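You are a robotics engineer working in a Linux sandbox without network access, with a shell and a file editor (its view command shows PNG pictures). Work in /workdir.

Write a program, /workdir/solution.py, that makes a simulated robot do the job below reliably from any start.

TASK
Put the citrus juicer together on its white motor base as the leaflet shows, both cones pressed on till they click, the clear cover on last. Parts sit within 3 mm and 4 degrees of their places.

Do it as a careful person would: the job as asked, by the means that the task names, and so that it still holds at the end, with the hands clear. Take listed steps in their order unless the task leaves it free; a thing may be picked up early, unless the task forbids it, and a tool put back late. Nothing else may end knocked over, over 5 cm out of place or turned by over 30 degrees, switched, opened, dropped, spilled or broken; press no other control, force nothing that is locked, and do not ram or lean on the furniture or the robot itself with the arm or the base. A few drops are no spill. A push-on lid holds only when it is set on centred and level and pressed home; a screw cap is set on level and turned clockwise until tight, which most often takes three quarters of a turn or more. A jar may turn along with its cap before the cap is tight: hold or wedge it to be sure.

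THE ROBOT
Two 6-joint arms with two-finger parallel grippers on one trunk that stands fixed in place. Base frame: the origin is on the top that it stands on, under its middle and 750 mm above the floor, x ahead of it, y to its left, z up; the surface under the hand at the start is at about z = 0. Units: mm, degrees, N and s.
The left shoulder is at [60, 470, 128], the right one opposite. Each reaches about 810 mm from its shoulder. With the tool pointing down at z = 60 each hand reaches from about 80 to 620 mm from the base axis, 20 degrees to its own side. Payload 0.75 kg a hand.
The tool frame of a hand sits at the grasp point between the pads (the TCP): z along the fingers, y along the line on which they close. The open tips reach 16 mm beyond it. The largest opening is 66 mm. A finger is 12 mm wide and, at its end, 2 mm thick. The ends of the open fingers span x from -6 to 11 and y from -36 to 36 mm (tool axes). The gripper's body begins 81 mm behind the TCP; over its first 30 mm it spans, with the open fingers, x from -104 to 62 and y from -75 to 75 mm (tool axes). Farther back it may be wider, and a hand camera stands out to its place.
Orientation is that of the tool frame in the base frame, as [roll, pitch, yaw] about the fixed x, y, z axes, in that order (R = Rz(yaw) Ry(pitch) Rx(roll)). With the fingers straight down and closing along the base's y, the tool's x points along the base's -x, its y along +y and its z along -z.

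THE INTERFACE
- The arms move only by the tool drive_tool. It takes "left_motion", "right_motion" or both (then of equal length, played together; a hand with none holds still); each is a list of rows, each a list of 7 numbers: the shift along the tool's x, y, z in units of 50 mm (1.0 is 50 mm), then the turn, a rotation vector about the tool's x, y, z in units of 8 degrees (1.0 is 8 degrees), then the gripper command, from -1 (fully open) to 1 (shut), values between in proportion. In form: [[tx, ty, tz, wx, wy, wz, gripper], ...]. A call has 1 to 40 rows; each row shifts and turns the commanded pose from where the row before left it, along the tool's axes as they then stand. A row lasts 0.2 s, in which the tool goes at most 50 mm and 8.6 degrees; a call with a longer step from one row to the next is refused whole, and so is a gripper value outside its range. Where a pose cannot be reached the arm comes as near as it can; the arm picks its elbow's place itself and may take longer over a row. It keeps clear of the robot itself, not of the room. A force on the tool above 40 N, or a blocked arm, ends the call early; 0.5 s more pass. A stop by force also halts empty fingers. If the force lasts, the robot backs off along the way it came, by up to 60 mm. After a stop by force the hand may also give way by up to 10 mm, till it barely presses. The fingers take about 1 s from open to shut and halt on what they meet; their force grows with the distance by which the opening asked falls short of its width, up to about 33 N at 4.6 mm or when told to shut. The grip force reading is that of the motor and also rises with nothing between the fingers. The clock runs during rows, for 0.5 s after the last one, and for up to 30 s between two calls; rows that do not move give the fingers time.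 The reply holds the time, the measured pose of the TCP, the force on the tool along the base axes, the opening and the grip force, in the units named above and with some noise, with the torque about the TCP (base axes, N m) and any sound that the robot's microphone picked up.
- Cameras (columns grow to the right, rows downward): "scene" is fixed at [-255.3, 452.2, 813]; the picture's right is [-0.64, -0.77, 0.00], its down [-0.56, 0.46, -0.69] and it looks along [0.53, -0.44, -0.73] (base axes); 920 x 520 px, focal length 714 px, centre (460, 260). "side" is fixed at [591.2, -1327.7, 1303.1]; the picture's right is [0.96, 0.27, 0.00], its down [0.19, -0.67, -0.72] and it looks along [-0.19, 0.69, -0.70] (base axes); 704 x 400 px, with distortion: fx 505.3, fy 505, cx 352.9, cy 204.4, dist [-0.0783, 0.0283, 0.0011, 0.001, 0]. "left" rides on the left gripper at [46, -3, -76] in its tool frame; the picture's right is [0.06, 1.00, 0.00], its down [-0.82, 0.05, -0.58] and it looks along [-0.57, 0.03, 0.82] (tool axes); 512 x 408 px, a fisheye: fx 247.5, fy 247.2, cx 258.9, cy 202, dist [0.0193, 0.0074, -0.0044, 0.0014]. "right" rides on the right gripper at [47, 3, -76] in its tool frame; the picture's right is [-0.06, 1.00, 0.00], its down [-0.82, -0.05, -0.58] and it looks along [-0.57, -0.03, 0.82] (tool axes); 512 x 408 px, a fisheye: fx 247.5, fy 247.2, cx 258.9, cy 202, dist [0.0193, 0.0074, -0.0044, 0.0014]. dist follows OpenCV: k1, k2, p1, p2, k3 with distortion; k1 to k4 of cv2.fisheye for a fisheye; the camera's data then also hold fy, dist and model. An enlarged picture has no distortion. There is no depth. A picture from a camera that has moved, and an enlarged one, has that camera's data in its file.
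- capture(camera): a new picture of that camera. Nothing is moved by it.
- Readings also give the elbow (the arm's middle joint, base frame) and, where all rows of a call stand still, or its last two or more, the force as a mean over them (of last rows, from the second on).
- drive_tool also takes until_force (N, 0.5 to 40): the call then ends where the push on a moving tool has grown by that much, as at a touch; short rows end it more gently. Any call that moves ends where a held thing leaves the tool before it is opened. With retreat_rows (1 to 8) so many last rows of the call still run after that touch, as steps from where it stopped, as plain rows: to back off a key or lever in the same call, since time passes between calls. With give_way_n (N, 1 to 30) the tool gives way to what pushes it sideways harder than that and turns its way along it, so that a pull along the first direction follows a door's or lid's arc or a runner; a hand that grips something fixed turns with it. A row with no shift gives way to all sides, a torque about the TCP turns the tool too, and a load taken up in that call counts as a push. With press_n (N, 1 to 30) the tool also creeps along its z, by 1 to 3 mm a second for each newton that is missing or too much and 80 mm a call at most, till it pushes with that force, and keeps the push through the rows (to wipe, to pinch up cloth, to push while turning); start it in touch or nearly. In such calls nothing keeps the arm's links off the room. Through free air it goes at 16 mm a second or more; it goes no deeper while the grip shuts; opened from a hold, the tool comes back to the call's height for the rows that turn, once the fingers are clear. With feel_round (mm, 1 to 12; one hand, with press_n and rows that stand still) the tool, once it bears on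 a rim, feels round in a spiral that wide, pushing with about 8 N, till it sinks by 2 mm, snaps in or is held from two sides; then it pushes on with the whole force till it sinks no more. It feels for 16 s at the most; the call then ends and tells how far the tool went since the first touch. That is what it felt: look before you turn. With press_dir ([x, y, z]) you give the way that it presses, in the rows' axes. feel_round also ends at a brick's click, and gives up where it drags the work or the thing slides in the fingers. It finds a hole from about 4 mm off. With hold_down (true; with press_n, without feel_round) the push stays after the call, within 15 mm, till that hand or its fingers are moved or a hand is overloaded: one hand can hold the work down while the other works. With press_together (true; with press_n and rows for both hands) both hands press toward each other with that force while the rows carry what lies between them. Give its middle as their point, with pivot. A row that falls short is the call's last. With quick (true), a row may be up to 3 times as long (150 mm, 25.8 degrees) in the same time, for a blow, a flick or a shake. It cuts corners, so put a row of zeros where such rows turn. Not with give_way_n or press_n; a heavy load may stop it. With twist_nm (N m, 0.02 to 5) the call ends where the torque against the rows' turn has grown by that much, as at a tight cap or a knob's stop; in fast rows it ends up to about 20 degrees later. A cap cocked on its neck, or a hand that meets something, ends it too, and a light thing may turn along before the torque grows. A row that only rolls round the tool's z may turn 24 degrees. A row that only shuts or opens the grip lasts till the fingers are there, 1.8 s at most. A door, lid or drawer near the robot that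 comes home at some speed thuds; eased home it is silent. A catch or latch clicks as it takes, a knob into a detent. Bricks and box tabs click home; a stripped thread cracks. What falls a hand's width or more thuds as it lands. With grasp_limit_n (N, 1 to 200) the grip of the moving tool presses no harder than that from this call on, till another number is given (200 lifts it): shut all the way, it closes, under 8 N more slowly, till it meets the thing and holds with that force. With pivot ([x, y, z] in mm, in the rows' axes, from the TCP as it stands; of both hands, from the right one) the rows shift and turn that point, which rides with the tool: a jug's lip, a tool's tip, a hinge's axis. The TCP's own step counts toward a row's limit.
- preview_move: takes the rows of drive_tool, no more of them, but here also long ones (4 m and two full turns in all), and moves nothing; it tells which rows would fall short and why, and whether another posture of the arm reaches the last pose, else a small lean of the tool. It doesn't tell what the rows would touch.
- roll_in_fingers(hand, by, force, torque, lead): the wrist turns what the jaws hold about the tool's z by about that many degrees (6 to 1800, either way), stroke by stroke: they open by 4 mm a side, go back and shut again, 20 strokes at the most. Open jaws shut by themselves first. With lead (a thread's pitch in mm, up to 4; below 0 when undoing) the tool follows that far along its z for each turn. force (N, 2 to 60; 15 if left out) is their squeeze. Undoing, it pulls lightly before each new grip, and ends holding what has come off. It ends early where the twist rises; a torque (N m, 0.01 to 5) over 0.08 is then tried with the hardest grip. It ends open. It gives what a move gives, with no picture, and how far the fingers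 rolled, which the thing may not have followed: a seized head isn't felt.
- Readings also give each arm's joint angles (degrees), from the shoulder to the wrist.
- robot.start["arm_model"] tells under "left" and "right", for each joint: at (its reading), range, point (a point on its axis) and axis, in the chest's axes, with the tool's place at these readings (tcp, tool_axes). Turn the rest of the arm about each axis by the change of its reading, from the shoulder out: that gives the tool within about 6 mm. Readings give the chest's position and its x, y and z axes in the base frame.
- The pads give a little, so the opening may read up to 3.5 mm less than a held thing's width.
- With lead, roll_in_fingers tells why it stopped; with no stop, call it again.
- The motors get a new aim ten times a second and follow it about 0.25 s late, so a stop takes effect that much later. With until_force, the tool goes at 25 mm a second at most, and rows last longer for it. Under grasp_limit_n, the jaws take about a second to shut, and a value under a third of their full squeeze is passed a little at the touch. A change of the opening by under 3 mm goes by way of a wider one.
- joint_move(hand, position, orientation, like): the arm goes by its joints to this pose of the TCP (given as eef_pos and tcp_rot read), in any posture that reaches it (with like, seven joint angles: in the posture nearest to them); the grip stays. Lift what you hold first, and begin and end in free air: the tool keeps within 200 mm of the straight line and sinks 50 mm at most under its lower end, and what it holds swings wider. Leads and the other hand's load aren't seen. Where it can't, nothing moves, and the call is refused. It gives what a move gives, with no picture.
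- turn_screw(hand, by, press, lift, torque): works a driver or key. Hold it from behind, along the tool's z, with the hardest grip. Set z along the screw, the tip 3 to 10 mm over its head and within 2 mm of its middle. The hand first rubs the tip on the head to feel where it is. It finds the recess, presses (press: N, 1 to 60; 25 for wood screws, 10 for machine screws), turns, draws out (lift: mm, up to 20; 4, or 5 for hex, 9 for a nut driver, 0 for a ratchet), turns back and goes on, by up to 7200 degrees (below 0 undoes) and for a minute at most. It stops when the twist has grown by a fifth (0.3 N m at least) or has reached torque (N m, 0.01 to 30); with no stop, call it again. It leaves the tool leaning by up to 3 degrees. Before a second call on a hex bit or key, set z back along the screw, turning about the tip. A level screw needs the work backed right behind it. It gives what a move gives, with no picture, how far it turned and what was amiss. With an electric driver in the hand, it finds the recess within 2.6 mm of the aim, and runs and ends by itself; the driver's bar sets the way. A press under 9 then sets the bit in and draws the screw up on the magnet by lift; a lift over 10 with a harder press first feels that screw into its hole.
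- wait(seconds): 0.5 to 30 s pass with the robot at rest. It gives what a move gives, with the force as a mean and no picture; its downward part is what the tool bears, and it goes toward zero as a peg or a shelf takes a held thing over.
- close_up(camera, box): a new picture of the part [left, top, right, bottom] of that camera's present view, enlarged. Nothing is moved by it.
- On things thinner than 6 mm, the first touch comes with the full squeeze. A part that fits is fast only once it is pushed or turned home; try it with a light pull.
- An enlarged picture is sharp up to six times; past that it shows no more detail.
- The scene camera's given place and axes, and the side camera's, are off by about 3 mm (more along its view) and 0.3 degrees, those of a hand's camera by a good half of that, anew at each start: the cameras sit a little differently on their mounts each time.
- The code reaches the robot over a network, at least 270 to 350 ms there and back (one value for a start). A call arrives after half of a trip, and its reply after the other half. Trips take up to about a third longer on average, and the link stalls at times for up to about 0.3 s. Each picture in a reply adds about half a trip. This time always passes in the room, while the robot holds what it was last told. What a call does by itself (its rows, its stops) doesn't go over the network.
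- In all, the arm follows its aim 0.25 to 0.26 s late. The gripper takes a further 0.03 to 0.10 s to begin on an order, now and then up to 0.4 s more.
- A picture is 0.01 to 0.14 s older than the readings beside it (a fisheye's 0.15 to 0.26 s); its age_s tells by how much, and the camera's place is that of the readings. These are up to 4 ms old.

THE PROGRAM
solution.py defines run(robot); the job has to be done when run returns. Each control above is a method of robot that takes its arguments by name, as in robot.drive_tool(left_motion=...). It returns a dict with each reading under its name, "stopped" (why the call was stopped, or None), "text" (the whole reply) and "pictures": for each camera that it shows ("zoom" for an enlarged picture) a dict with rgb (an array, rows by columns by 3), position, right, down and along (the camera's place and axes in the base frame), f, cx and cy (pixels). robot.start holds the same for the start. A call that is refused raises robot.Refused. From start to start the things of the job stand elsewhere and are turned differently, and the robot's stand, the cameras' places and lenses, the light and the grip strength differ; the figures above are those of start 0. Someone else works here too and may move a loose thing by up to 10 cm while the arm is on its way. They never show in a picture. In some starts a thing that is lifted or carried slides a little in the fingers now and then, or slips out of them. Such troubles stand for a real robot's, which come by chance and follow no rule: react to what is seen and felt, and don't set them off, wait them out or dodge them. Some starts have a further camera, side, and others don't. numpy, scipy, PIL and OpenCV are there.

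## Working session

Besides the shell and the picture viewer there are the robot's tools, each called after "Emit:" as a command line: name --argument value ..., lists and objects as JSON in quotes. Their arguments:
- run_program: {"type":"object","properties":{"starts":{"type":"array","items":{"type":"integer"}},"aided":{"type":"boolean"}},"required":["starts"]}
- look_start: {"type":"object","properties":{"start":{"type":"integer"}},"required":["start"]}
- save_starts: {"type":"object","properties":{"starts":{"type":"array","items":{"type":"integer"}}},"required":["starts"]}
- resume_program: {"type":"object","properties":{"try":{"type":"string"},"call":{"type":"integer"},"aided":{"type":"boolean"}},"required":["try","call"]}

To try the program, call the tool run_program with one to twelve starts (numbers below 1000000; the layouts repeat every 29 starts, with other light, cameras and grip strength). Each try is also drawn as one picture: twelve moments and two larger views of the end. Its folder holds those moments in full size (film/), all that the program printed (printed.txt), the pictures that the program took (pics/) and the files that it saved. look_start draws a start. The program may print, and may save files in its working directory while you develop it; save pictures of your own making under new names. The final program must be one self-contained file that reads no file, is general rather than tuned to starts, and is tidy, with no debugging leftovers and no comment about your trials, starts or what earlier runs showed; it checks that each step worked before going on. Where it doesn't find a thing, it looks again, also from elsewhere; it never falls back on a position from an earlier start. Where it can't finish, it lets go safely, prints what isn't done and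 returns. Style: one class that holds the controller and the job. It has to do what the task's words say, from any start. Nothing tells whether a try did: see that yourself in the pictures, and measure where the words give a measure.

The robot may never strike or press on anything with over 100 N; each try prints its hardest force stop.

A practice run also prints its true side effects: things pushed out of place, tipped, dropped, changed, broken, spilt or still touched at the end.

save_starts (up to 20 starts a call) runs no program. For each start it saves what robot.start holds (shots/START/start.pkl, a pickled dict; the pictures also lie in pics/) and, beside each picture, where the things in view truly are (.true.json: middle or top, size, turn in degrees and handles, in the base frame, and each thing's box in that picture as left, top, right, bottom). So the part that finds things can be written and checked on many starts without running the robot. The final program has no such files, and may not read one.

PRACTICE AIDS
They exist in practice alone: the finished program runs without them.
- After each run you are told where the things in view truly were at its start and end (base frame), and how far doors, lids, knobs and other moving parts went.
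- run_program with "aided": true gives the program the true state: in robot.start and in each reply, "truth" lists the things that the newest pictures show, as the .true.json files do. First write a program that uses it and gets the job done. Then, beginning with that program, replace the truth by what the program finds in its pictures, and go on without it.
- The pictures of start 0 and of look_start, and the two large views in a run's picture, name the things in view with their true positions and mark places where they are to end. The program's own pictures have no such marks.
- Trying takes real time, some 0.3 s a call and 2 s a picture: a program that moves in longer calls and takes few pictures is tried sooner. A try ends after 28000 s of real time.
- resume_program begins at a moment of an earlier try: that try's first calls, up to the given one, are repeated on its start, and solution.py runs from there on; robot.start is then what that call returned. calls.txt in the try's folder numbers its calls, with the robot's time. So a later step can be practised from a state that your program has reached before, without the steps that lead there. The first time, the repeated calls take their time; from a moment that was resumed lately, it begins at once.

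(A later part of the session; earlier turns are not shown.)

```bash
cd /workdir; cat src/p3_vision.py
```

```text
    # ---------------------------------------------------------------- pictures

    @staticmethod
    def view(picture):
        axes = Rotation.from_matrix(np.array([picture['right'], picture['down'], picture['along']]).T).as_matrix()
        image = cv2.GaussianBlur(picture['rgb'].astype(np.float32), (0, 0), .8)
        dark = ((image.max(axis=2) < 40) & (np.ptp(image, axis=2) < 14)).astype(np.uint8)
        blind = cv2.dilate(cv2.morphologyEx(dark, cv2.MORPH_OPEN, np.ones((7, 7))), np.ones((7, 7)))
        return Bag(pose=frame(picture['position'], axes), image=image, blind=blind, masks={},
                   logs=np.log(cv2.GaussianBlur(image, (0, 0), 1.2) + 10),
                   focal=np.array([picture['f'], picture.get('fy', picture['f'])]),
                   centre=np.array([picture['cx'], picture['cy']]),
                   fisheye=np.r_[picture['dist'][::-1], 1] if picture.get('model') == 'fisheye' else None)

    @staticmethod
    def project(view, points):
        local = apply(invert(view.pose), points)
        radius = norm(local[..., :2], axis=-1) + 1e-9
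        if view.fisheye is None:
            scale = 1 / np.maximum(local[..., 2], 1e-3)
        else:
            angle = np.arctan2(radius, local[..., 2])
            scale = angle * np.polyval(view.fisheye, np.minimum(angle, 1.5) ** 2) / radius
        return local[..., :2] * scale[..., None] * view.focal + view.centre

    @staticmethod
    def rays(view, pixels):
        flat = (pixels - view.centre) / view.focal
        radius = norm(flat, axis=-1, keepdims=True) + 1e-9
        angle = np.arctan(radius)
        for _ in range(0 if view.fisheye is None else 6):
            angle = radius / np.polyval(view.fisheye, np.minimum(angle, 1.5) ** 2)
        return np.concatenate([np.sin(angle) * flat / radius, np.cos(angle)], axis=-1) @ view.pose[:3, :3].T

    @staticmethod
    def sample(image, pixels, outside=0):
        spots = np.clip(pixels - .5, -9, 9999).astype(np.float32).reshape(len(pixels), -1, 2)
        values = cv2.remap(image, spots, None, cv2.INTER_LINEAR, borderValue=(outside,) * 3)
        return values.reshape(pixels.shape[:-1] + image.shape[2:])

    def photograph(self, arm, points=None):
        """A picture of the hand's camera, enlarged round the given points, with the camera's true pose."""
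        arm.lens.pose = self.tool(arm) @ arm.mount
        size = np.array(arm.lens.blind.shape[::-1])
        low, high = np.zeros(2), size
        if points is not None:
            pixels = np.clip(self.project(arm.lens, points), 0, size)
            low, high = pixels.min(axis=0), pixels.max(axis=0)
        if max(high - low) > 280:
            view = self.view(self.call('capture', camera=arm.name)['pictures'][arm.name])
        else:
            half = max(*(high - low) / 2, 45)
            middle = np.clip((low + high) / 2, half, size - half)
            box = np.r_[middle - half, middle + half].tolist()
            view = self.view(self.call('close_up', camera=arm.name, box=box)['pictures']['zoom'])
        view.arm, view.q = arm, self.backward(arm, view.pose @ invert(arm.given_mount))
        self.correct(view)
        for side in (-1, 1):
            self.blank(view, apply(self.tool(arm, view.q), (FINGER_HULL + (0, arm.opening / 2, 0)) * (1, side, 1)))
        self.find_table_colour(view)
        return view

    def find_table_colour(self, view):
        """Notes the logarithm of the table's colour as the camera sees it; a clipped channel follows the one below."""
        pixels = self.project(view, np.mgrid[0:640:20, -560:560:20, 0:1].reshape(3, -1).T)[None]
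        table = self.sample(view.logs, pixels)[self.sample(view.blind, pixels, outside=1) == 0]
        if view.fisheye is not None and len(table) > 100:
            warmth = np.argsort(table @ ORANGE)
            view.arm.table = colour = np.median(table[warmth[len(table) // 2:len(table) * 5 // 6]], axis=0)
            for channel, more in ((1, .33), (0, .22)):
                if colour[channel] > CLIPPED:
                    colour[channel] = max(colour[channel], colour[channel + 1] + more)
        view.table = view.arm.table

    @staticmethod
    def tinted(view, tint):
        """Ones where a picture has this tint, or may have it under a clipped channel."""
        if tint not in view.masks:
            logs = np.log(view.image + 10)
            misses = logs - view.table - (tint[0], 0, tint[1]) - tint[2]
            red, green, blue = np.moveaxis(np.where(logs > CLIPPED, np.maximum(misses, misses[..., 2:]), misses), 2, 0)
            misses = np.dstack([red - green, blue - green, green]) / (.18, .65 * abs(tint[1]), .65)
            view.masks[tint] = (norm(misses, axis=2) < 1).astype(np.float32)
        return view.masks[tint]

    def blank(self, view, corners):
        """Leaves out the part of a picture that a body with these corners covers."""
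        points = np.concatenate([np.linspace(a, b, 8) for a, b in itertools.combinations(corners, 2)])
        hull = cv2.convexHull(np.clip(self.project(view, points), -3000, 3000).astype(np.int32))
        cv2.fillConvexPoly(view.blind, hull, 1)
        cv2.polylines(view.blind, [hull], True, 1, 5)

    def correct(self, view):
        """Brings a picture's camera pose up to date; the error that is bound to a posture fades as the arm moves on."""
        arm, slot = view.arm, slice(view.arm.slot + 6, view.arm.slot + 12)
        kept = np.exp(-norm(view.q - arm.last_look) / (60 * DEG))
        arm.posture, arm.last_look = arm.posture * kept, view.q
        self.doubt[slot, :] *= kept
        self.doubt[:, slot] *= kept
        self.doubt[slot, slot] += np.diag(POSTURE_ERROR ** 2) * (1 - kept ** 2)
        view.pose = self.tool(arm, view.q) @ arm.mount

    # ---------------------------------------------------------------- outlines

    def blocks(self, profile, points, directions):
        """Which rays from these points run into a body of revolution."""
        key = tuple(profile)
        if key not in self.solids:
            solid = np.zeros((480, 300), np.uint8)
            cv2.fillPoly(solid, [np.round((np.array(profile) + (0, 10)) * 64).astype(np.int32)], 1, shift=4)
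            self.solids[key] = cv2.erode(solid, np.ones((3, 3)), borderType=cv2.BORDER_REPLICATE)
        radius, top = np.max(profile, axis=0)
        offset = points - UP * top / 2
        nearest = -dot(offset, directions)
        half = np.sqrt(np.maximum(nearest ** 2 - dot(offset, offset) + radius ** 2 + top ** 2 / 4, 0))
        near = np.flatnonzero((half > 0) & (nearest + half > .6))
        lengths = np.linspace(np.maximum(nearest - half, .6)[near], (nearest + half)[near], 140, axis=1)
        probes = points[near, None] + directions[near, None] * lengths[..., None]
        columns = np.minimum(np.hypot(probes[..., 0], probes[..., 1]) * 4 + .5, 299).astype(int)
        rows = np.clip((probes[..., 2] + 10) * 4 + .5, 0, 479).astype(int)
        blocked = np.zeros(len(points), bool)
        blocked[near] = self.solids[key][rows, columns].any(axis=1)
        return blocked

    @staticmethod
    def revolve(radial, angles):
        radial = np.broadcast_to(radial, (len(angles), 2))
        return np.c_[radial[:, 0] * np.cos(angles), radial[:, 0] * np.sin(angles), radial[:, 1]]

    @staticmethod
    def edge(points, tangents, towards, cues, eye):
        """Rows of point, tangent, normal across the line of sight on the side of towards, and two cues."""
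        normals = unit(np.cross(tangents, points - eye))
        normals *= np.sign(dot(normals, towards))[:, None]
        return np.c_[points, np.broadcast_to(tangents, points.shape), normals,
                     np.tile(np.r_[cues[0], cues[-1]], (len(points), 1))]

    def circle(self, radius, height, gap):
        angles = np.linspace(0, 2 * np.pi, max(24, int(2 * np.pi * radius / gap)), endpoint=False)
        return angles, self.revolve((radius, height), angles), self.revolve((1, 0), angles + np.pi / 2)

    def line(self, start, end, towards, cues, eye, gap):
        count = max(1, int(norm(end - start) / gap))
        points = start + (end - start) * (np.arange(count)[:, None] + .5) / count
        return self.edge(points, unit(end - start), towards, cues, eye)

    def silhouette(self, profile, skip, cues, eye, gap):
        corners = np.array(profile, float)
        sides = np.roll(corners, -1, axis=0) - corners
        normals = unit(sides[:, ::-1] * (1, -1))
        edges = []
        for i, (radius, height) in enumerate(corners):
            before, after = normals[i - 1], normals[i]
            if radius > 0 and i not in skip and before[0] * after[1] > before[1] * after[0]:
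                angles, points, tangents = self.circle(radius, height, gap)
                rim = dot(self.revolve(before, angles), eye - points) * dot(self.revolve(after, angles), eye - points)
                edges.append(self.edge(points, tangents, -self.revolve(before + after, angles), cues, eye)[rim < 0])
            cosine = after @ (radius, height - eye[2]) / (after[0] * norm(eye[:2]) + 1e-9)
            if radius > 0 and after[0] > .05 and abs(cosine) < 1:
                for angle in np.arctan2(eye[1], eye[0]) + np.array([[-1], [1]]) * np.arccos(cosine):
                    start, end, outward = (self.revolve(v, angle)[0] for v in (corners[i], corners[i] + sides[i], after))
                    edges.append(self.line(start, end, -outward, cues, eye, gap))
        edges = np.concatenate(edges)
        beside, sight = edges[:, :3] - .4 * edges[:, 6:9], unit(edges[:, :3] - eye)
        return edges[~self.blocks(profile, beside, sight) & ~self.blocks(profile, beside, -sight)]

    def bar_silhouette(self, pose, low, high, cues, eye, gap):
        """The silhouette of a box with these corners in the given frame."""
        middle, half = (np.array(high) + low) / 2, (np.array(high) - low) / 2
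        seen_from, edges = apply(invert(pose), eye) - middle, []
        for along, a, b in ((0, 1, 2), (1, 2, 0), (2, 0, 1)):
            for sign_a, sign_b in itertools.product((-1, 1), repeat=2):
                if (sign_a * seen_from[a] > half[a]) != (sign_b * seen_from[b] > half[b]):
                    outward = np.eye(3)[a] * sign_a + np.eye(3)[b] * sign_b
                    start, end = apply(pose, [middle + half * (outward + s * np.eye(3)[along]) for s in (-1, 1)])
                    edges.append(self.line(start, end, -pose[:3, :3] @ outward, cues, eye, gap))
        return np.concatenate(edges)

    def outline(self, shape, eye, gap):
        """The edges that a part shows from this eye, in the part's frame."""
        edges = [self.silhouette(shape.profile, shape.skip, shape.cues, eye, gap)]
        if hasattr(shape, 'knob'):
            edges.append(self.silhouette(shape.knob, (), [GREEN], eye, gap / 2))
        if hasattr(shape, 'blades'):
            root, end, half, top = shape.blades
            for angle in (0, 120 * DEG, 240 * DEG):
                blade = self.bar_silhouette(yawed(angle), (root, -half, 0), (end, half, top), shape.cues, eye, gap)
                sight = unit(blade[:, :3] - eye)
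                free = ~self.blocks(shape.profile, blade[:, :3], sight) & ~self.blocks(shape.profile, blade[:, :3], -sight)
                edges.append(blade[free & (norm(blade[:, :2], axis=1) > root + 1)])
        for radius, height, direction, *cues in shape.rings:
            angles, points, tangents = self.circle(radius, height, gap)
            towards = self.revolve(direction, angles)
            ring = self.edge(points, tangents, towards, cues, eye)
            shown = dot(ring[:, 6:9], towards) > .15
            if not shape.clear:
                shown &= ~self.blocks(shape.profile, points, unit(eye - points))
            edges.append(ring[shown])
        edges = np.concatenate(edges)
        if hasattr(shape, 'blades') and unit(eye)[2] > .85:  # from above, the sweep's walls mirror what is below
            return edges[edges[:, 2] >= shape.blades[3] - .1]
        return edges

    def part_edges(self, view, part, pose, gap_pixels=5):
        """The part's edges that no other part hides."""
        eye = view.pose[:3, 3]
        gap = max(norm(eye - pose[:3, 3]) / view.focal[0] * gap_pixels, .8)
        edges = self.outline(part.shape, apply(invert(pose), eye), gap)
        points = apply(pose, edges[:, :3] + .3 * edges[:, 6:9])
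        shown = np.ones(len(edges), bool)
        for other in self.parts.values():
            if other is not part and self.whereabouts(other) is not None and not other.shape.clear:
                into = invert(self.whereabouts(other))
                local = apply(into, points)
                shown &= ~self.blocks(other.shape.profile, local, unit(apply(into, eye) - local))
        return edges[shown]

    def whereabouts(self, part):
        for arm in self.arms:
            if arm.held is part:
                return self.tool(arm) @ arm.grasp
        return part.pose

    # ---------------------------------------------------------------- fitting

    def find_edges(self, view, pose, edges, reach):
        """Seeks each edge along its normal. Gives the pixels, which were found, which are in view, and pixels a mm."""
        points = apply(pose, edges[:, :3])
        pixels = self.project(view, points)
        along = unit(self.project(view, apply(pose, edges[:, :3] + .05 * edges[:, 3:6])) - pixels)
        across = along[:, ::-1] * (-1, 1)
        scale = dot(self.project(view, apply(pose, edges[:, :3] + .05 * edges[:, 6:9])) - pixels, across) / .05
        across *= np.sign(scale)[:, None]
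        steps, each = np.arange(-reach - 2, reach + 2.1, .5), np.arange(len(edges))
        probes = pixels[:, None] + steps[:, None] * across[:, None]
        colours = sum(self.sample(view.image, probes + shift * along[:, None]) for shift in (-1.5, 0, 1.5)) / 3
        blind = self.sample(view.blind, probes, outside=1) > 0
        blind |= np.any((probes < 3) | (probes > np.array(view.blind.shape[::-1]) - 3), axis=-1)
        cues = np.einsum('nsc,nkc->nks', np.log(colours + 10), edges[:, 9:].reshape(-1, 2, 3))
        rise = np.gradient(cues, .5, axis=2).max(axis=1) * ~blind
        peaks = (rise >= np.roll(rise, 1, 1)) & (rise >= np.roll(rise, -1, 1)) & (np.abs(steps) <= reach)
        merit = peaks * np.sqrt(np.maximum(rise, 0)) * np.exp(-.5 * (steps / (.8 * reach)) ** 2)
        best = merit.argmax(axis=1)
        in_view = ~blind[:, len(steps) // 2] & (apply(invert(view.pose), points)[:, 2] > 5)
        found = in_view & (merit[each, best] > 0) & (rise[each, best] > .012)
        best = np.clip(best, 4, len(steps) - 5)
        slope = np.gradient(dot(colours, (colours[each, best + 4] - colours[each, best - 4])[:, None]), axis=1)
        best += slope[each[:, None], best[:, None] + np.arange(-2, 3)].argmax(axis=1) - 2
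        before, at, after = (slope[each, best + i] for i in (-1, 0, 1))
        offsets = steps[best] + .5 * np.clip(.5 * (before - after) / np.minimum(before - 2 * at + after, -1e-6), -1, 1)
        return pixels + offsets[:, None] * across, found, in_view, np.abs(scale) + 1e-6

    def fit(self, view, edges_at, expected, doubt, start=None, reaches=(10, 6, 4, 3)):
        """The pose at which a model's edges lie best on the picture's, given an expected pose and its variances."""
        pose = expected if start is None else start
        prior = np.linalg.inv(doubt)
        result = Bag(pose=pose, share=0, count=0, seen=0, shown=0)
        for reach in reaches:
            edges = edges_at(pose)
            if len(edges) < 8:
                return result
            pixels, found, in_view, scale = self.find_edges(view, pose, edges, reach)
            sight, tolerance = self.rays(view, pixels), max(reach / 3, .7)
            for _ in range(6):
                levers, tangents, normals = (edges[:, i:i + 3] @ pose[:3, :3].T for i in (0, 3, 6))
                planes = unit(np.cross(sight, tangents))
                planes *= (np.sign(dot(planes, normals)) * scale)[:, None]
                errors = dot(planes, levers + pose[:3, 3] - view.pose[:3, 3])
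                slopes = np.c_[planes, np.cross(levers, planes)]
                weights = found / (1 + (errors / tolerance) ** 2) ** 2 / (8 * tolerance ** 2)
                information = slopes.T @ (slopes * weights[:, None])
                pull = slopes.T @ (weights * errors) + prior @ between(expected, pose)
                pose = moved(pose, -np.linalg.solve(information + prior, pull))
        good = found & (np.abs(errors) < 1.3)
        return Bag(pose=pose, information=information, evidence=(information + prior) @ between(expected, pose),
                   share=good.sum() / max(in_view.sum(), 1), count=good.sum(), seen=in_view.mean(),
                   shown=in_view.sum(), edges=edges, good=good, in_view=in_view)

    def contrast(self, view, edges, poses, blur, tint=None):
        """For many poses of the same edges, how well the picture changes across them, and to the tint if one is given."""
        turned = poses[:, :3, :3].transpose(0, 2, 1)
        inside, outside = (self.project(view, (edges[:, :3] + side * edges[:, 6:9]) @ turned + poses[:, None, :3, 3])
                           for side in (blur * (.6 if tint else 1), -blur))
        change = np.swapaxes(self.sample(view.logs, inside) - self.sample(view.logs, outside), 0, 1)
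        change = np.clip(4 * np.maximum(change @ edges[:, 9:12, None], change @ edges[:, 12:, None])[..., 0].T, -1, 1)
        if tint:
            mask = self.tinted(view, tint)
            change = np.minimum(change, self.sample(mask, inside) - self.sample(mask, outside) / 2)
        seen = self.sample(view.blind, inside, outside=1) + self.sample(view.blind, outside, outside=1) == 0
        return np.sum(change * seen, axis=1) / np.maximum(seen.sum(axis=1), .7 * len(edges))

    def fit_part(self, view, part, expected, doubt):
        """Fits a part, from the expected pose and from the best of many others within the doubt."""
        def edges_at(pose):
            return self.part_edges(view, part, pose)

        results = [self.fit(view, edges_at, expected, doubt)]
        pixel = norm(expected[:3, 3] - view.pose[:3, 3]) / view.focal[0]
        width = np.sqrt(np.diag(doubt)[:3].max()) + part.shape.radius * np.sqrt(doubt[3, 3])
        edges = self.part_edges(view, part, expected, gap_pixels=10)
        if (results[0].share < .8 or width > 8 * pixel) and len(edges) >= 8:
            steps = np.random.default_rng(0).normal(size=(1500, 6)) @ np.linalg.cholesky(doubt).T * 1.3
            poses = frames(expected[:3, 3] + steps[:, :3], steps[:, 3:]) @ frame(rotation=expected[:3, :3])
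            merit = self.contrast(view, edges, poses, np.clip(width / 4, 2 * pixel, 3 + pixel))
            for i in np.argsort(-merit)[:2]:
                results.append(self.fit(view, edges_at, expected, doubt, poses[i], (16, 10, 6, 4, 3)))
        return max(results, key=lambda result: result.share * min(1, result.count / 40))

    # ---------------------------------------------------------------- calibration

    def expect(self, part, pose, doubt):
        """Replaces what was known of a part's pose."""
        part.pose = pose
        self.doubt[part.slot, :] = self.doubt[:, part.slot] = 0
        self.doubt[part.slot, part.slot] = doubt

    def sensitivity(self, view, origin, part=None):
        """How the apparent pose of a part, or else of the fingers, follows each of the filter's unknowns."""
        arm, axes = view.arm, view.pose[:3, :3]
        slopes = np.zeros((6, len(self.doubt)))
        slopes[:3, arm.slot + 12:arm.slot + 15] = slopes[3:, arm.slot + 15:arm.slot + 18] = -axes
        slopes[:3, arm.slot + 15:arm.slot + 18] = -np.cross(axes.T, origin - view.pose[:3, 3]).T
        if part:
            slopes[:, arm.slot:arm.slot + 12] = np.tile(-self.jacobian(arm, view.q + arm.steady, origin), 2)
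            slopes[:, part.slot] = np.eye(6)
        return slopes

    def learn(self, view, slopes, result, noise):
        """The filter's update with one fit."""
        gain = self.doubt @ slopes.T @ np.linalg.inv(
            np.eye(6) + result.information @ (slopes @ self.doubt @ slopes.T + noise))
        step = gain @ result.evidence
        self.doubt -= gain @ result.information @ slopes @ self.doubt
        self.doubt = (self.doubt + self.doubt.T) / 2
        for arm in self.arms:
            steady, posture, mount = step[arm.slot:arm.slot + 18].reshape(3, 6)
            arm.steady, arm.posture = arm.steady + steady, arm.posture + posture
            arm.mount = arm.mount @ frame(mount[:3], turn(mount[3:]))
        for part in self.parts.values():
            if part.pose is not None:
                part.pose = moved(part.pose, step[part.slot])
        self.correct(view)

    def calibrate_mount(self, arm):
        """Finds where the camera sits on the hand from the outline of the open fingers."""
        corners = [(FINGER_EDGE + (0, arm.opening / 2, 0)) * (1, side, 1) for side in (-1, 1)]
        view = self.photograph(arm, apply(self.tool(arm), np.concatenate(corners)))
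        view.blind[:] = 0
        tool, eye = self.tool(arm, view.q), arm.mount[:3, 3]
        edges = np.concatenate([self.line(a, b, finger.mean(axis=0) - (a + b) / 2, [DARK], eye, .6)
                                for finger in corners for a, b in zip(finger, finger[1:])])
        slopes, noise = self.sensitivity(view, tool[:3, 3]), spread(.1, .25, .03, .03)
        result = self.fit(view, lambda pose: edges, tool, slopes @ self.doubt @ slopes.T + noise,
                          reaches=(24, 16, 10, 6, 4, 3))
        arm.calibrated = result.share > .6
        if arm.calibrated:
            self.learn(view, slopes, result, noise)

    def measure(self, view, part, least=.55):
        """Refines a standing part's pose, and with it the calibration, if the picture shows it where it is expected."""
        self.correct(view)
        slopes, noise = self.sensitivity(view, part.pose[:3, 3], part), spread(.2, .3, .35, .5)
        doubt = slopes @ self.doubt @ slopes.T + noise
        result = self.fit_part(view, part, part.pose, 4 * doubt)
        shift = between(part.pose, result.pose)
        result.surprise = np.sqrt(shift @ np.linalg.solve(doubt, shift))
        result.accepted = result.share > least and result.count >= 15 and result.surprise < 7
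        if result.accepted:
            self.learn(view, slopes, result, noise)
        if part.shape.spokes and result.share > .35 and self.steepness(view, part) > .8 and view.fisheye is not None:
            self.find_turn(view, part)
        return result

    def surroundings(self, part, margin):
        """Points round a part, to aim a picture at."""
        shape, angles = part.shape, np.arange(12) * 30 * DEG
        rings = [self.revolve((shape.radius + margin, height), angles) for height in (-margin, shape.height + margin)]
        return apply(self.whereabouts(part), np.concatenate(rings))


    def top_of(self, part):
        return self.surroundings(part, 0)[:, 2].max()
```

```bash
cd /workdir; cat src/p4_plan.py src/p5_search.py
```

```text
    # ---------------------------------------------------------------- planning

    @staticmethod
    def hand_points(opening):
        """Points all over the hand, and how much room each should have."""
        fingers = [(x, side * (opening / 2 + y), z) for side in (-1, 1)
                   for z, xs, ys in ((16, (-1, 9), (0, 2)), (8, (-4, 10), (1, 5)), (0, (-7, 12), (2, 9)),
                                     (-15, (-12, 15), (3, 16)), (-30, (-18, 18), (5, 24)), (-45, (-24, 20), (6, 32)),
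                                     (-60, (-28, 22), (8, 42))) for x in xs for y in ys]
        body = [(x, y, z) for z in (-81, -111, -150) for x, half in ((62, 25), (35, 75), (0, 75), (-35, 75), (-70, 45),
                                                                      (-104, 30)) for y in np.linspace(-half, half, 5)]
        body += [(x, y, -70) for x in (35, 60) for y in (-18, 18)] + [(-115, y, -130) for y in (-30, 30)]
        points = np.array(fingers + body, float)
        return points, np.interp(points[:, 2], (-70, 0, 16), (9, 2, .5))

    def distance_to(self, shape, points):
        """Distance from points in a part's frame to the part."""
        key = id(shape)
        if key not in self.fields:
            free = np.ones((600, 400), np.uint8)
            bodies = [getattr(shape, 'body', shape.profile), getattr(shape, 'knob', shape.profile[:1])]
            if hasattr(shape, 'blades'):
                bodies.append([(0, 0), (shape.blades[1], 0), shape.blades[1::2], (0, shape.blades[3])])
            for body in bodies:
                cv2.fillPoly(free, [np.round((np.array(body) + (0, 100)) * 2).astype(np.int32)], 0)
            self.fields[key] = cv2.distanceTransform(free, cv2.DIST_L2, 5) / 2
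        columns = np.minimum(2 * np.hypot(points[:, 0], points[:, 1]) + .5, 399).astype(int)
        return self.fields[key][np.clip(2 * (points[:, 2] + 100) + .5, 0, 599).astype(int), columns]

    def room(self, arm, points, ignore=None, parked=False):
        """Distance from each point to the nearest thing: table, mast, arms, leaflet and standing parts."""
        gaps = [points[:, 2], norm(points[:, :2], axis=1) - 55]
        for other in self.arms:
            across = norm(points[:, :2] - other.shoulder[:2], axis=1)
            gaps += [np.maximum(across - 62, points[:, 2] - 170), np.maximum(across - 110, points[:, 2] - 12)]
            if other is not arm:
                hand = self.home(other) if parked else self.tool(other)
                gaps.append(norm(points - apply(hand, (0, 0, -110)), axis=1) - 150)
        if self.leaflet is not None:
            x, y, z = apply(invert(self.leaflet), points).T
            gaps.append(np.maximum.reduce([np.abs(x) - 220, .5 * z - .866 * y - 10, y - 200, z - 272]))
        for part in self.parts.values():
            if part is not ignore and part.pose is not None:
                local = apply(invert(part.pose), points)
                gaps.append(self.distance_to(part.shape, local))
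                if part.name == 'jug':
                    gaps.append(norm(np.maximum(np.abs(local - (-80, 0, 35)) - (17, 8, 25), 0), axis=1))
        return np.min(gaps, axis=0)

    def posture_cost(self, arm, poses, opening, ignore):
        """How awkward and how cramped these tool poses are: over 20 if too cramped, infinite if out of reach."""
        joints = [self.joints_for(arm, pose) for pose in poses]
        freedom = min(self.freedom(arm, q) for q in joints)
        if freedom < 0:
            return np.inf
        points, wanted = self.hand_points(opening)
        spare = self.room(arm, np.concatenate([apply(pose, points) for pose in poses]), ignore, parked=True)
        spare = spare / np.tile(wanted, len(poses))
        return (3 * max(0, 1 - freedom / (18 * DEG)) ** 2 + 4 * max(0, 1 - spare.min() / 3) ** 2
                + 20 * np.sum(spare < .8) + (joints[0][3] / (60 * DEG)) ** 2 + (joints[0][5] / (130 * DEG)) ** 2)

    @staticmethod
    def grasp_for(part, lean, side):
        """The tool pose in the part's frame, heading along its x."""
        radius, height = part.shape.hold
        tip = (radius, 0, height) if part.name == 'sweep' else (0, side * radius, height)
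        deeper = 2.5 if part.name == 'spindle' and abs(lean) > 30 * DEG else 0
        return hand_pose(np.array(tip, float), 0, lean) @ frame((0, 0, deeper))

    def seat_of(self, part, height=None):
        """Where the part belongs, or where it has to be at this height on its way there."""
        base, spindle, strainer = (self.parts[name] for name in ('base', 'spindle', 'strainer'))
        height = part.shape.seat if height is None else height
        centre = base.pose[:3, 3]
        if part.name == 'cover' and height > part.shape.seat + 2:
            centre = (centre + strainer.pose[:3, 3]) / 2
        elif part.name != 'cover' and height > 102 and spindle.seated:
            centre = apply(spindle.pose, UP * spindle.shape.height)
        return frame((*centre[:2], height))

    def stack_top(self):
        return max(part.shape.seat + part.shape.height for part in self.parts.values() if part.seated)

    def placing(self, arm, part, in_hand, target, lift):
        """The best turn about the upright in which to set the held part on a target, and its cost."""
        options = []
        for yaw in np.arange(24) * 15 * DEG:
            poses = [raised(target @ yawed(yaw) @ invert(in_hand), height) for height in (0, lift)]
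            options.append((self.posture_cost(arm, poses, part.shape.width + 8, part), yaw))
        return min(options)

    def plan(self, part):
        """Chooses the arm and the grasp that suit both the place where the part stands and its seat."""
        shape, best = part.shape, Bag(cost=np.inf)
        yaws = np.arange(0, 360, 120 if part.name == 'sweep' else 15) * DEG
        leans = [-20, -10, 0, 10, 17, 24, 30, 36] if part.pose[2, 2] > .8 else [*range(-82, -30, 7), *range(33, 90, 7)]
        sides = (-1, 1) if part.name == 'strainer' else (1,)
        for arm, lean, side in itertools.product(self.arms, np.array(leans) * DEG, sides):
            grasp = self.grasp_for(part, lean, side)
            placing = self.placing(arm, part, invert(grasp), self.seat_of(part), self.stack_top() + HOVER - shape.seat)
            base_cost = ((lean - 5 * DEG) / (25 * DEG)) ** 2 + placing[0]
            for yaw in yaws if base_cost < best.cost else ():
                turned = yawed(yaw) @ grasp
                poses = [raised(part.pose @ turned, lift) for lift in (0, 25, 60)]
                cost = base_cost + self.posture_cost(arm, poses, shape.gape, part)
                if cost < best.cost:
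                    best = Bag(cost=cost, arm=arm, grasp=turned, lean=lean)
        if best.cost > 60:
            self.forget(part)
            raise self.Trouble(f'no hand can bring the {part.name} to its place')
        return best

    def home(self, arm):
        """A high pose beside the work."""
        inward = -np.sign(arm.shoulder[1])
        return hand_pose(arm.shoulder * (1, 1, 0) + (250, 40 * inward, 270), 10 * DEG * inward, 0)

    def go_to(self, arm, goal, still=0):
        """Takes the hand, and what it holds, to a pose by the shortest of some routes that keeps clear of things."""
        points, wanted = self.hand_points(arm.opening)
        if arm.held:
            load = apply(invert(self.tool(arm)), self.surroundings(arm.held, 0))
            points, wanted = np.r_[points, load, [arm.grasp[:3, 3]]], np.r_[wanted, np.full(len(load) + 1, 5)]
        start, routes = self.tool(arm), []
        for lift, drop, by_home in itertools.product((0, 50, 100, 160, 220), (0, 30, 70, 130), (0, 1)):
            poses = [raised(start, lift)] * (lift > 0) + [self.home(arm)] * by_home + [raised(goal, drop)] * (drop > 0)
            stations = [self.joints_for(arm, pose) for pose in poses + [goal]]
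            if min(self.freedom(arm, q) for q in stations) > -4 * DEG:
                routes.append((lift + drop + 400 * by_home, stations))
        best, at_start = (-np.inf, None), self.room(arm, apply(start, points), arm.held)
        for _, stations in sorted(routes, key=lambda route: route[0]):
            path = np.concatenate([np.linspace(a, b, 3 + int(norm(b - a) / (5 * DEG)))[1:]
                                   for a, b in zip([arm.q] + stations, stations)])
            tools = np.array([self.tool(arm, q) for q in path])
            gaps = self.room(arm, np.concatenate([apply(tool, points) for tool in tools]), arm.held)
            gone, to_go = (norm((tools - end)[:, :2, 3], axis=1)[:, None] for end in (start, goal))
            needed = np.minimum(np.minimum(wanted, at_start) + .3 * gone, wanted + np.minimum(.3 * to_go, 20))
            spare = np.min(gaps.reshape(len(tools), -1) - needed)
            best = max(best, (spare, stations), key=lambda route: route[0])
            if spare > -.5:
                break
        if best[0] < -12:
            raise self.Trouble(f'the {arm.name} arm finds no free way')
        self.swing(arm, best[1], 110 if arm.held else 180, still)


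    # ---------------------------------------------------------------- searching

    def floor_under(self, points, part):
        """The height of what the part would rest on at each point; NaN where it is out of range or has no room."""
        near = (np.abs(points[:, 0] - 300) < 380) & (np.abs(points[:, 1]) < 680) & (norm(points[:, :2], axis=1) > 55)
        heights = np.where(near, 0, np.nan)
        for other in self.parts.values():
            if other is not part and other.pose is not None and other.name != 'sweep':
                inside = norm((points - other.pose[:3, 3])[:, :2], axis=1) < other.shape.radius
                may_catch = other.shape.floor and part.lost is not None and part.shape.radius < 60
                heights[inside] = other.pose[2, 3] + other.shape.floor if may_catch else np.nan
        return heights

    def likeness(self, view, shape, edges, poses):
        """Like contrast; the small parts have to show their tint as well."""
        if shape.radius > 60:
            return self.contrast(view, edges, poses, 4)
        return self.contrast(view, edges, poses, 2.5, shape.tint)

    def scan(self, view, part):
        """Tries the part's outline wherever its tint shows, on the table and on the parts that may have caught it."""
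        shape, eye = part.shape, view.pose[:3, 3]
        stride = 3 if shape.radius > 60 else 2
        rows, columns = np.nonzero((self.tinted(view, shape.tint) > view.blind)[::stride, ::stride])
        sight = self.rays(view, stride * np.c_[columns, rows] + .5)
        sight = sight[sight[:, 2] < -.4]
        floors = [other.pose[2, 3] + other.shape.floor for other in self.parts.values()
                  if other.shape.floor and other.pose is not None]
        merits, poses = [np.zeros(0)], [np.zeros((0, 4, 4))]
        for floor, rest in itertools.product([0] + floors, self.rests(part)):
            spot = apply(rest, shape.spot) + floor * UP
            rest = frame((-spot[0], -spot[1], floor)) @ rest
            away = sight * (spot[2] - eye[2]) / sight[:, 2:] * (1, 1, 0)
            away = away[self.floor_under(eye + away, part) == floor]
            bands = norm(away, axis=1) // 60
            for band in np.unique(bands):
                offsets = away[bands == band]
                seen_from = apply(invert(rest), (-norm(offsets, axis=1).mean(), 0, eye[2]))
                edges = self.outline(shape, seen_from, max(shape.radius, shape.height) / 5)
                bearings = np.arctan2(offsets[:, 1:2], offsets[:, :1])
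                poses.append(frames(eye * (1, 1, 0) + offsets, bearings * UP) @ rest)
                merits.append(self.likeness(view, shape, edges, poses[-1]))
        poses, best = np.concatenate(poses), []
        merits = np.concatenate(merits) - self.unlikeliness(part, poses[:, :3, 3])
        while len(best) < 3 and len(merits) and merits.max() > .12:
            best.append(poses[merits.argmax()])
            merits[norm(poses[:, :3, 3] - best[-1][:3, 3], axis=1) < 25] = 0
        return best

    @staticmethod
    def unlikeliness(part, places):
        """What speaks against places: that they are far from where the part was lost, or have misled before."""
        far = 0 if part.lost is None else np.maximum(norm((places - part.lost)[..., :2], axis=-1) - 130, 0) / 1500
        return far + sum(.05 * (norm(places - place, axis=-1) < 20) for place in part.mistaken)

    def appraise(self, view, part, pose, widely=False):
        """How well a picture shows the part at or near this pose, and what share of it is in view."""
        self.correct(view)
        slopes = self.sensitivity(view, pose[:3, 3], part)
        slopes[:, part.slot] = 0
        doubt = slopes @ self.doubt @ slopes.T + spread(10, .5, .5, 8)
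        if widely:
            result = self.fit_part(view, part, pose, doubt)
        else:
            result = self.fit(view, lambda at: self.part_edges(view, part, at), pose, doubt, reaches=(8, 5, 3))
        if result.count < 12:
            return 0, result.seen * (result.shown > 20)
        return (result.share + self.likeness(view, part.shape, result.edges, result.pose[None])[0]) / 2, result.seen

    def candidates(self, part, views):
        """The places at which the pictures best agree on the part, as (agreement, pose, picture)."""
        found, handled = [], part.origin is not None and self.parts['base'].pose is not None
        for view in views:
            self.correct(view)
            for pose in self.scan(view, part) + ([self.seat_of(part)] if handled else []):
                quality, seen = self.appraise(view, part, pose)
                found.append((quality * min(seen / .8, 1), self.unlikeliness(part, pose[:3, 3]), pose, view))
        tried = []
        for quality, against, pose, first in sorted(found, key=lambda candidate: candidate[1] - candidate[0]):
            if quality > .38 and len(tried) < 4 and all(norm((pose - other)[:3, 3]) > 45 for other in tried):
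                tried.append(pose)
                others = [self.appraise(view, part, pose, widely=True) for view in views
                          if view is not first and self.in_sight(view, part, pose)]
                qualities, seen = np.array([(quality, 1), (.3, .6)] + others).T
                yield np.average(qualities, weights=seen ** 3) - against, pose, first

    def rests(self, part):
        """The poses in which a part may rest on a floor; after the first survey it may have fallen over."""
        rests = [yawed(angle * DEG) for angle in range(0, 120 if part.name == 'sweep' else 1, 10)]
        for tilt in part.shape.lies if self.surveys > 1 else ():
            radii, heights = np.transpose(part.shape.profile)
            lift = np.max(radii * np.sin(tilt * DEG) - heights * np.cos(tilt * DEG))
            rests += [yawed(angle * DEG) @ frame(lift * UP, turn((0, tilt * DEG, 0))) for angle in range(0, 360, 12)]
        return rests

    def identify(self, part, views):
        """Seeks a part in these pictures and measures it in all that show it."""
        _, pose, first = max([(part.shape.sure, None, None), *self.candidates(part, views)], key=lambda found: found[0])
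        if first is not None:
            self.expect(part, pose, spread(25, .2, .05, 8) if pose[2, 3] < 1 else spread(15, 2, 4, 8))
            for view in sorted(views, key=lambda view: view is not first):
                if view is first or self.in_sight(view, part, part.pose):
                    self.measure(view, part, least=.45 if view is first else .7)

    def find_turn(self, view, part):
        """Turns a part's pose to where a picture shows its green spokes: the jug's handle or the sweep's blades."""
        directions, inner, outer, height = part.shape.spokes
        angles = np.arange(-180, 180, 2) * DEG / len(directions)
        points = np.stack([apply(part.pose, self.revolve((radius, height), angles + direction * DEG))
                           for radius in np.linspace(inner, outer, 6) for direction in directions])
        pixels = self.project(view, points)
        green = self.sample(view.logs, pixels) @ GREEN
        green = np.mean(np.clip(green - np.median(green), 0, .25) * (self.sample(view.blind, pixels, outside=1) == 0), 0)
        green = cv2.GaussianBlur(np.tile(green, 3), (0, 0), 2)[len(angles):-len(angles), 0]
        if green.max() > .08 + green[len(angles) // 2]:
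            part.pose = part.pose @ yawed(angles[green.argmax()])

    def find_leaflet(self, views):
        """Finds the leaflet, which the hands have to keep clear of and whose pictures are not to be taken for parts."""
        middle = LEAFLET.mean(axis=0)
        edges = np.concatenate([self.line(a, b, middle - a - (b - a) / 2, [LIGHT], middle + (0, -866, 500), 30)
                                for a, b in zip(LEAFLET, np.roll(LEAFLET, 1, axis=0))])
        best = np.array([470, 0, -90 * DEG])
        for steps, counts in ((16, (9, 18, 5)), (4, (4, 4, 4))):
            grid = np.stack(np.meshgrid(*[np.arange(-n, n + 1) for n in counts]), axis=-1).reshape(-1, 3)
            grid = best + grid * steps * (1, 1, DEG / 3)
            poses = frames(grid * (1, 1, 0), grid * UP)
            merits = sum(self.contrast(view, edges, poses, 2 + steps / 2) for view in views)
            best = grid[merits.argmax()]
        if merits.max() > .5:
            self.leaflet = poses[merits.argmax()]

    @staticmethod
    def steepness(view, part):
        return unit(view.pose[:3, 3] - part.pose[:3, 3])[2]

    def in_sight(self, view, part, pose):
        middle = apply(pose, [UP * part.shape.height / 2])
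        return (self.sample(view.blind, self.project(view, middle)[None], outside=1)[0, 0] == 0
                and unit(middle[0] - view.pose[:3, 3]) @ view.pose[:3, 2] > .5)

    def review(self, view):
        """Refines the parts that a picture shows well, and forgets the loose ones that are no longer there."""
        top = [part for part in self.parts.values() if part.seated][-1]
        for part in self.parts.values():
            if part.pose is not None and self.in_sight(view, part, part.pose):
                result = self.measure(view, part, least=.68)
                loose = not part.seated or part is top and part.name == 'base'
                plain = self.steepness(view, part) > .5 and result.seen > .8 and result.shown > 20
                if loose and plain and result.share < .3:
                    self.forget(part)

    @staticmethod
    def forget(part):
        part.mistaken.append(part.pose[:3, 3])
        part.pose = None

    def overlook(self, shift, heading):
        """Pictures of the table from each free hand, taken from so far outward and with such a heading."""
        views = []
        for arm in self.arms:
            self.park(arm)
        for arm in (arm for arm in self.arms if not arm.held):
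            side = np.sign(arm.shoulder[1])
            self.set_opening(arm, 66)
            for x, y, lean in ((200, 230, -12), (290, 250, 8), (335, 220, 30)):
                tip = np.array([x + max(shift, 0) / 6, side * (y + shift), 300 + min(shift, 0) / 3])
                self.go_to(arm, hand_pose(tip, side * heading * DEG, lean * DEG), still=2)
                if not arm.calibrated:
                    self.calibrate_mount(arm)
                views.append(self.photograph(arm))
            self.park(arm)
        return views

    def survey(self, needed):
        """Looks over the table if a part is missing, and again from other places while it is not found."""
        for shift, heading in ((0, 0), (90, -20), (-110, 20), (180, 10)):
            missing = [part for part in self.parts.values() if self.whereabouts(part) is None]
            urgent = [part for part in missing if part is needed or part.name == 'base']
            if not missing or not urgent and shift < 0:
                return
            self.surveys += 1
            views = self.overlook(shift, heading)
            for view in views:
                self.review(view)
            for names in (('cover', 'jug', 'strainer', 'base'), ('large cone', 'small cone', 'spindle', 'sweep')):
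                for name in names:
                    if self.whereabouts(self.parts[name]) is None:
                        self.identify(self.parts[name], views)
                for view in views:
                    self.correct(view)
                if self.leaflet is None:
                    self.find_leaflet(views)
                for view in views if self.leaflet is not None else ():
                    self.blank(view, apply(self.leaflet, LEAFLET))
        for part in urgent:
            if part.pose is None:
                raise self.Trouble(f'the {part.name} is not to be found')
```

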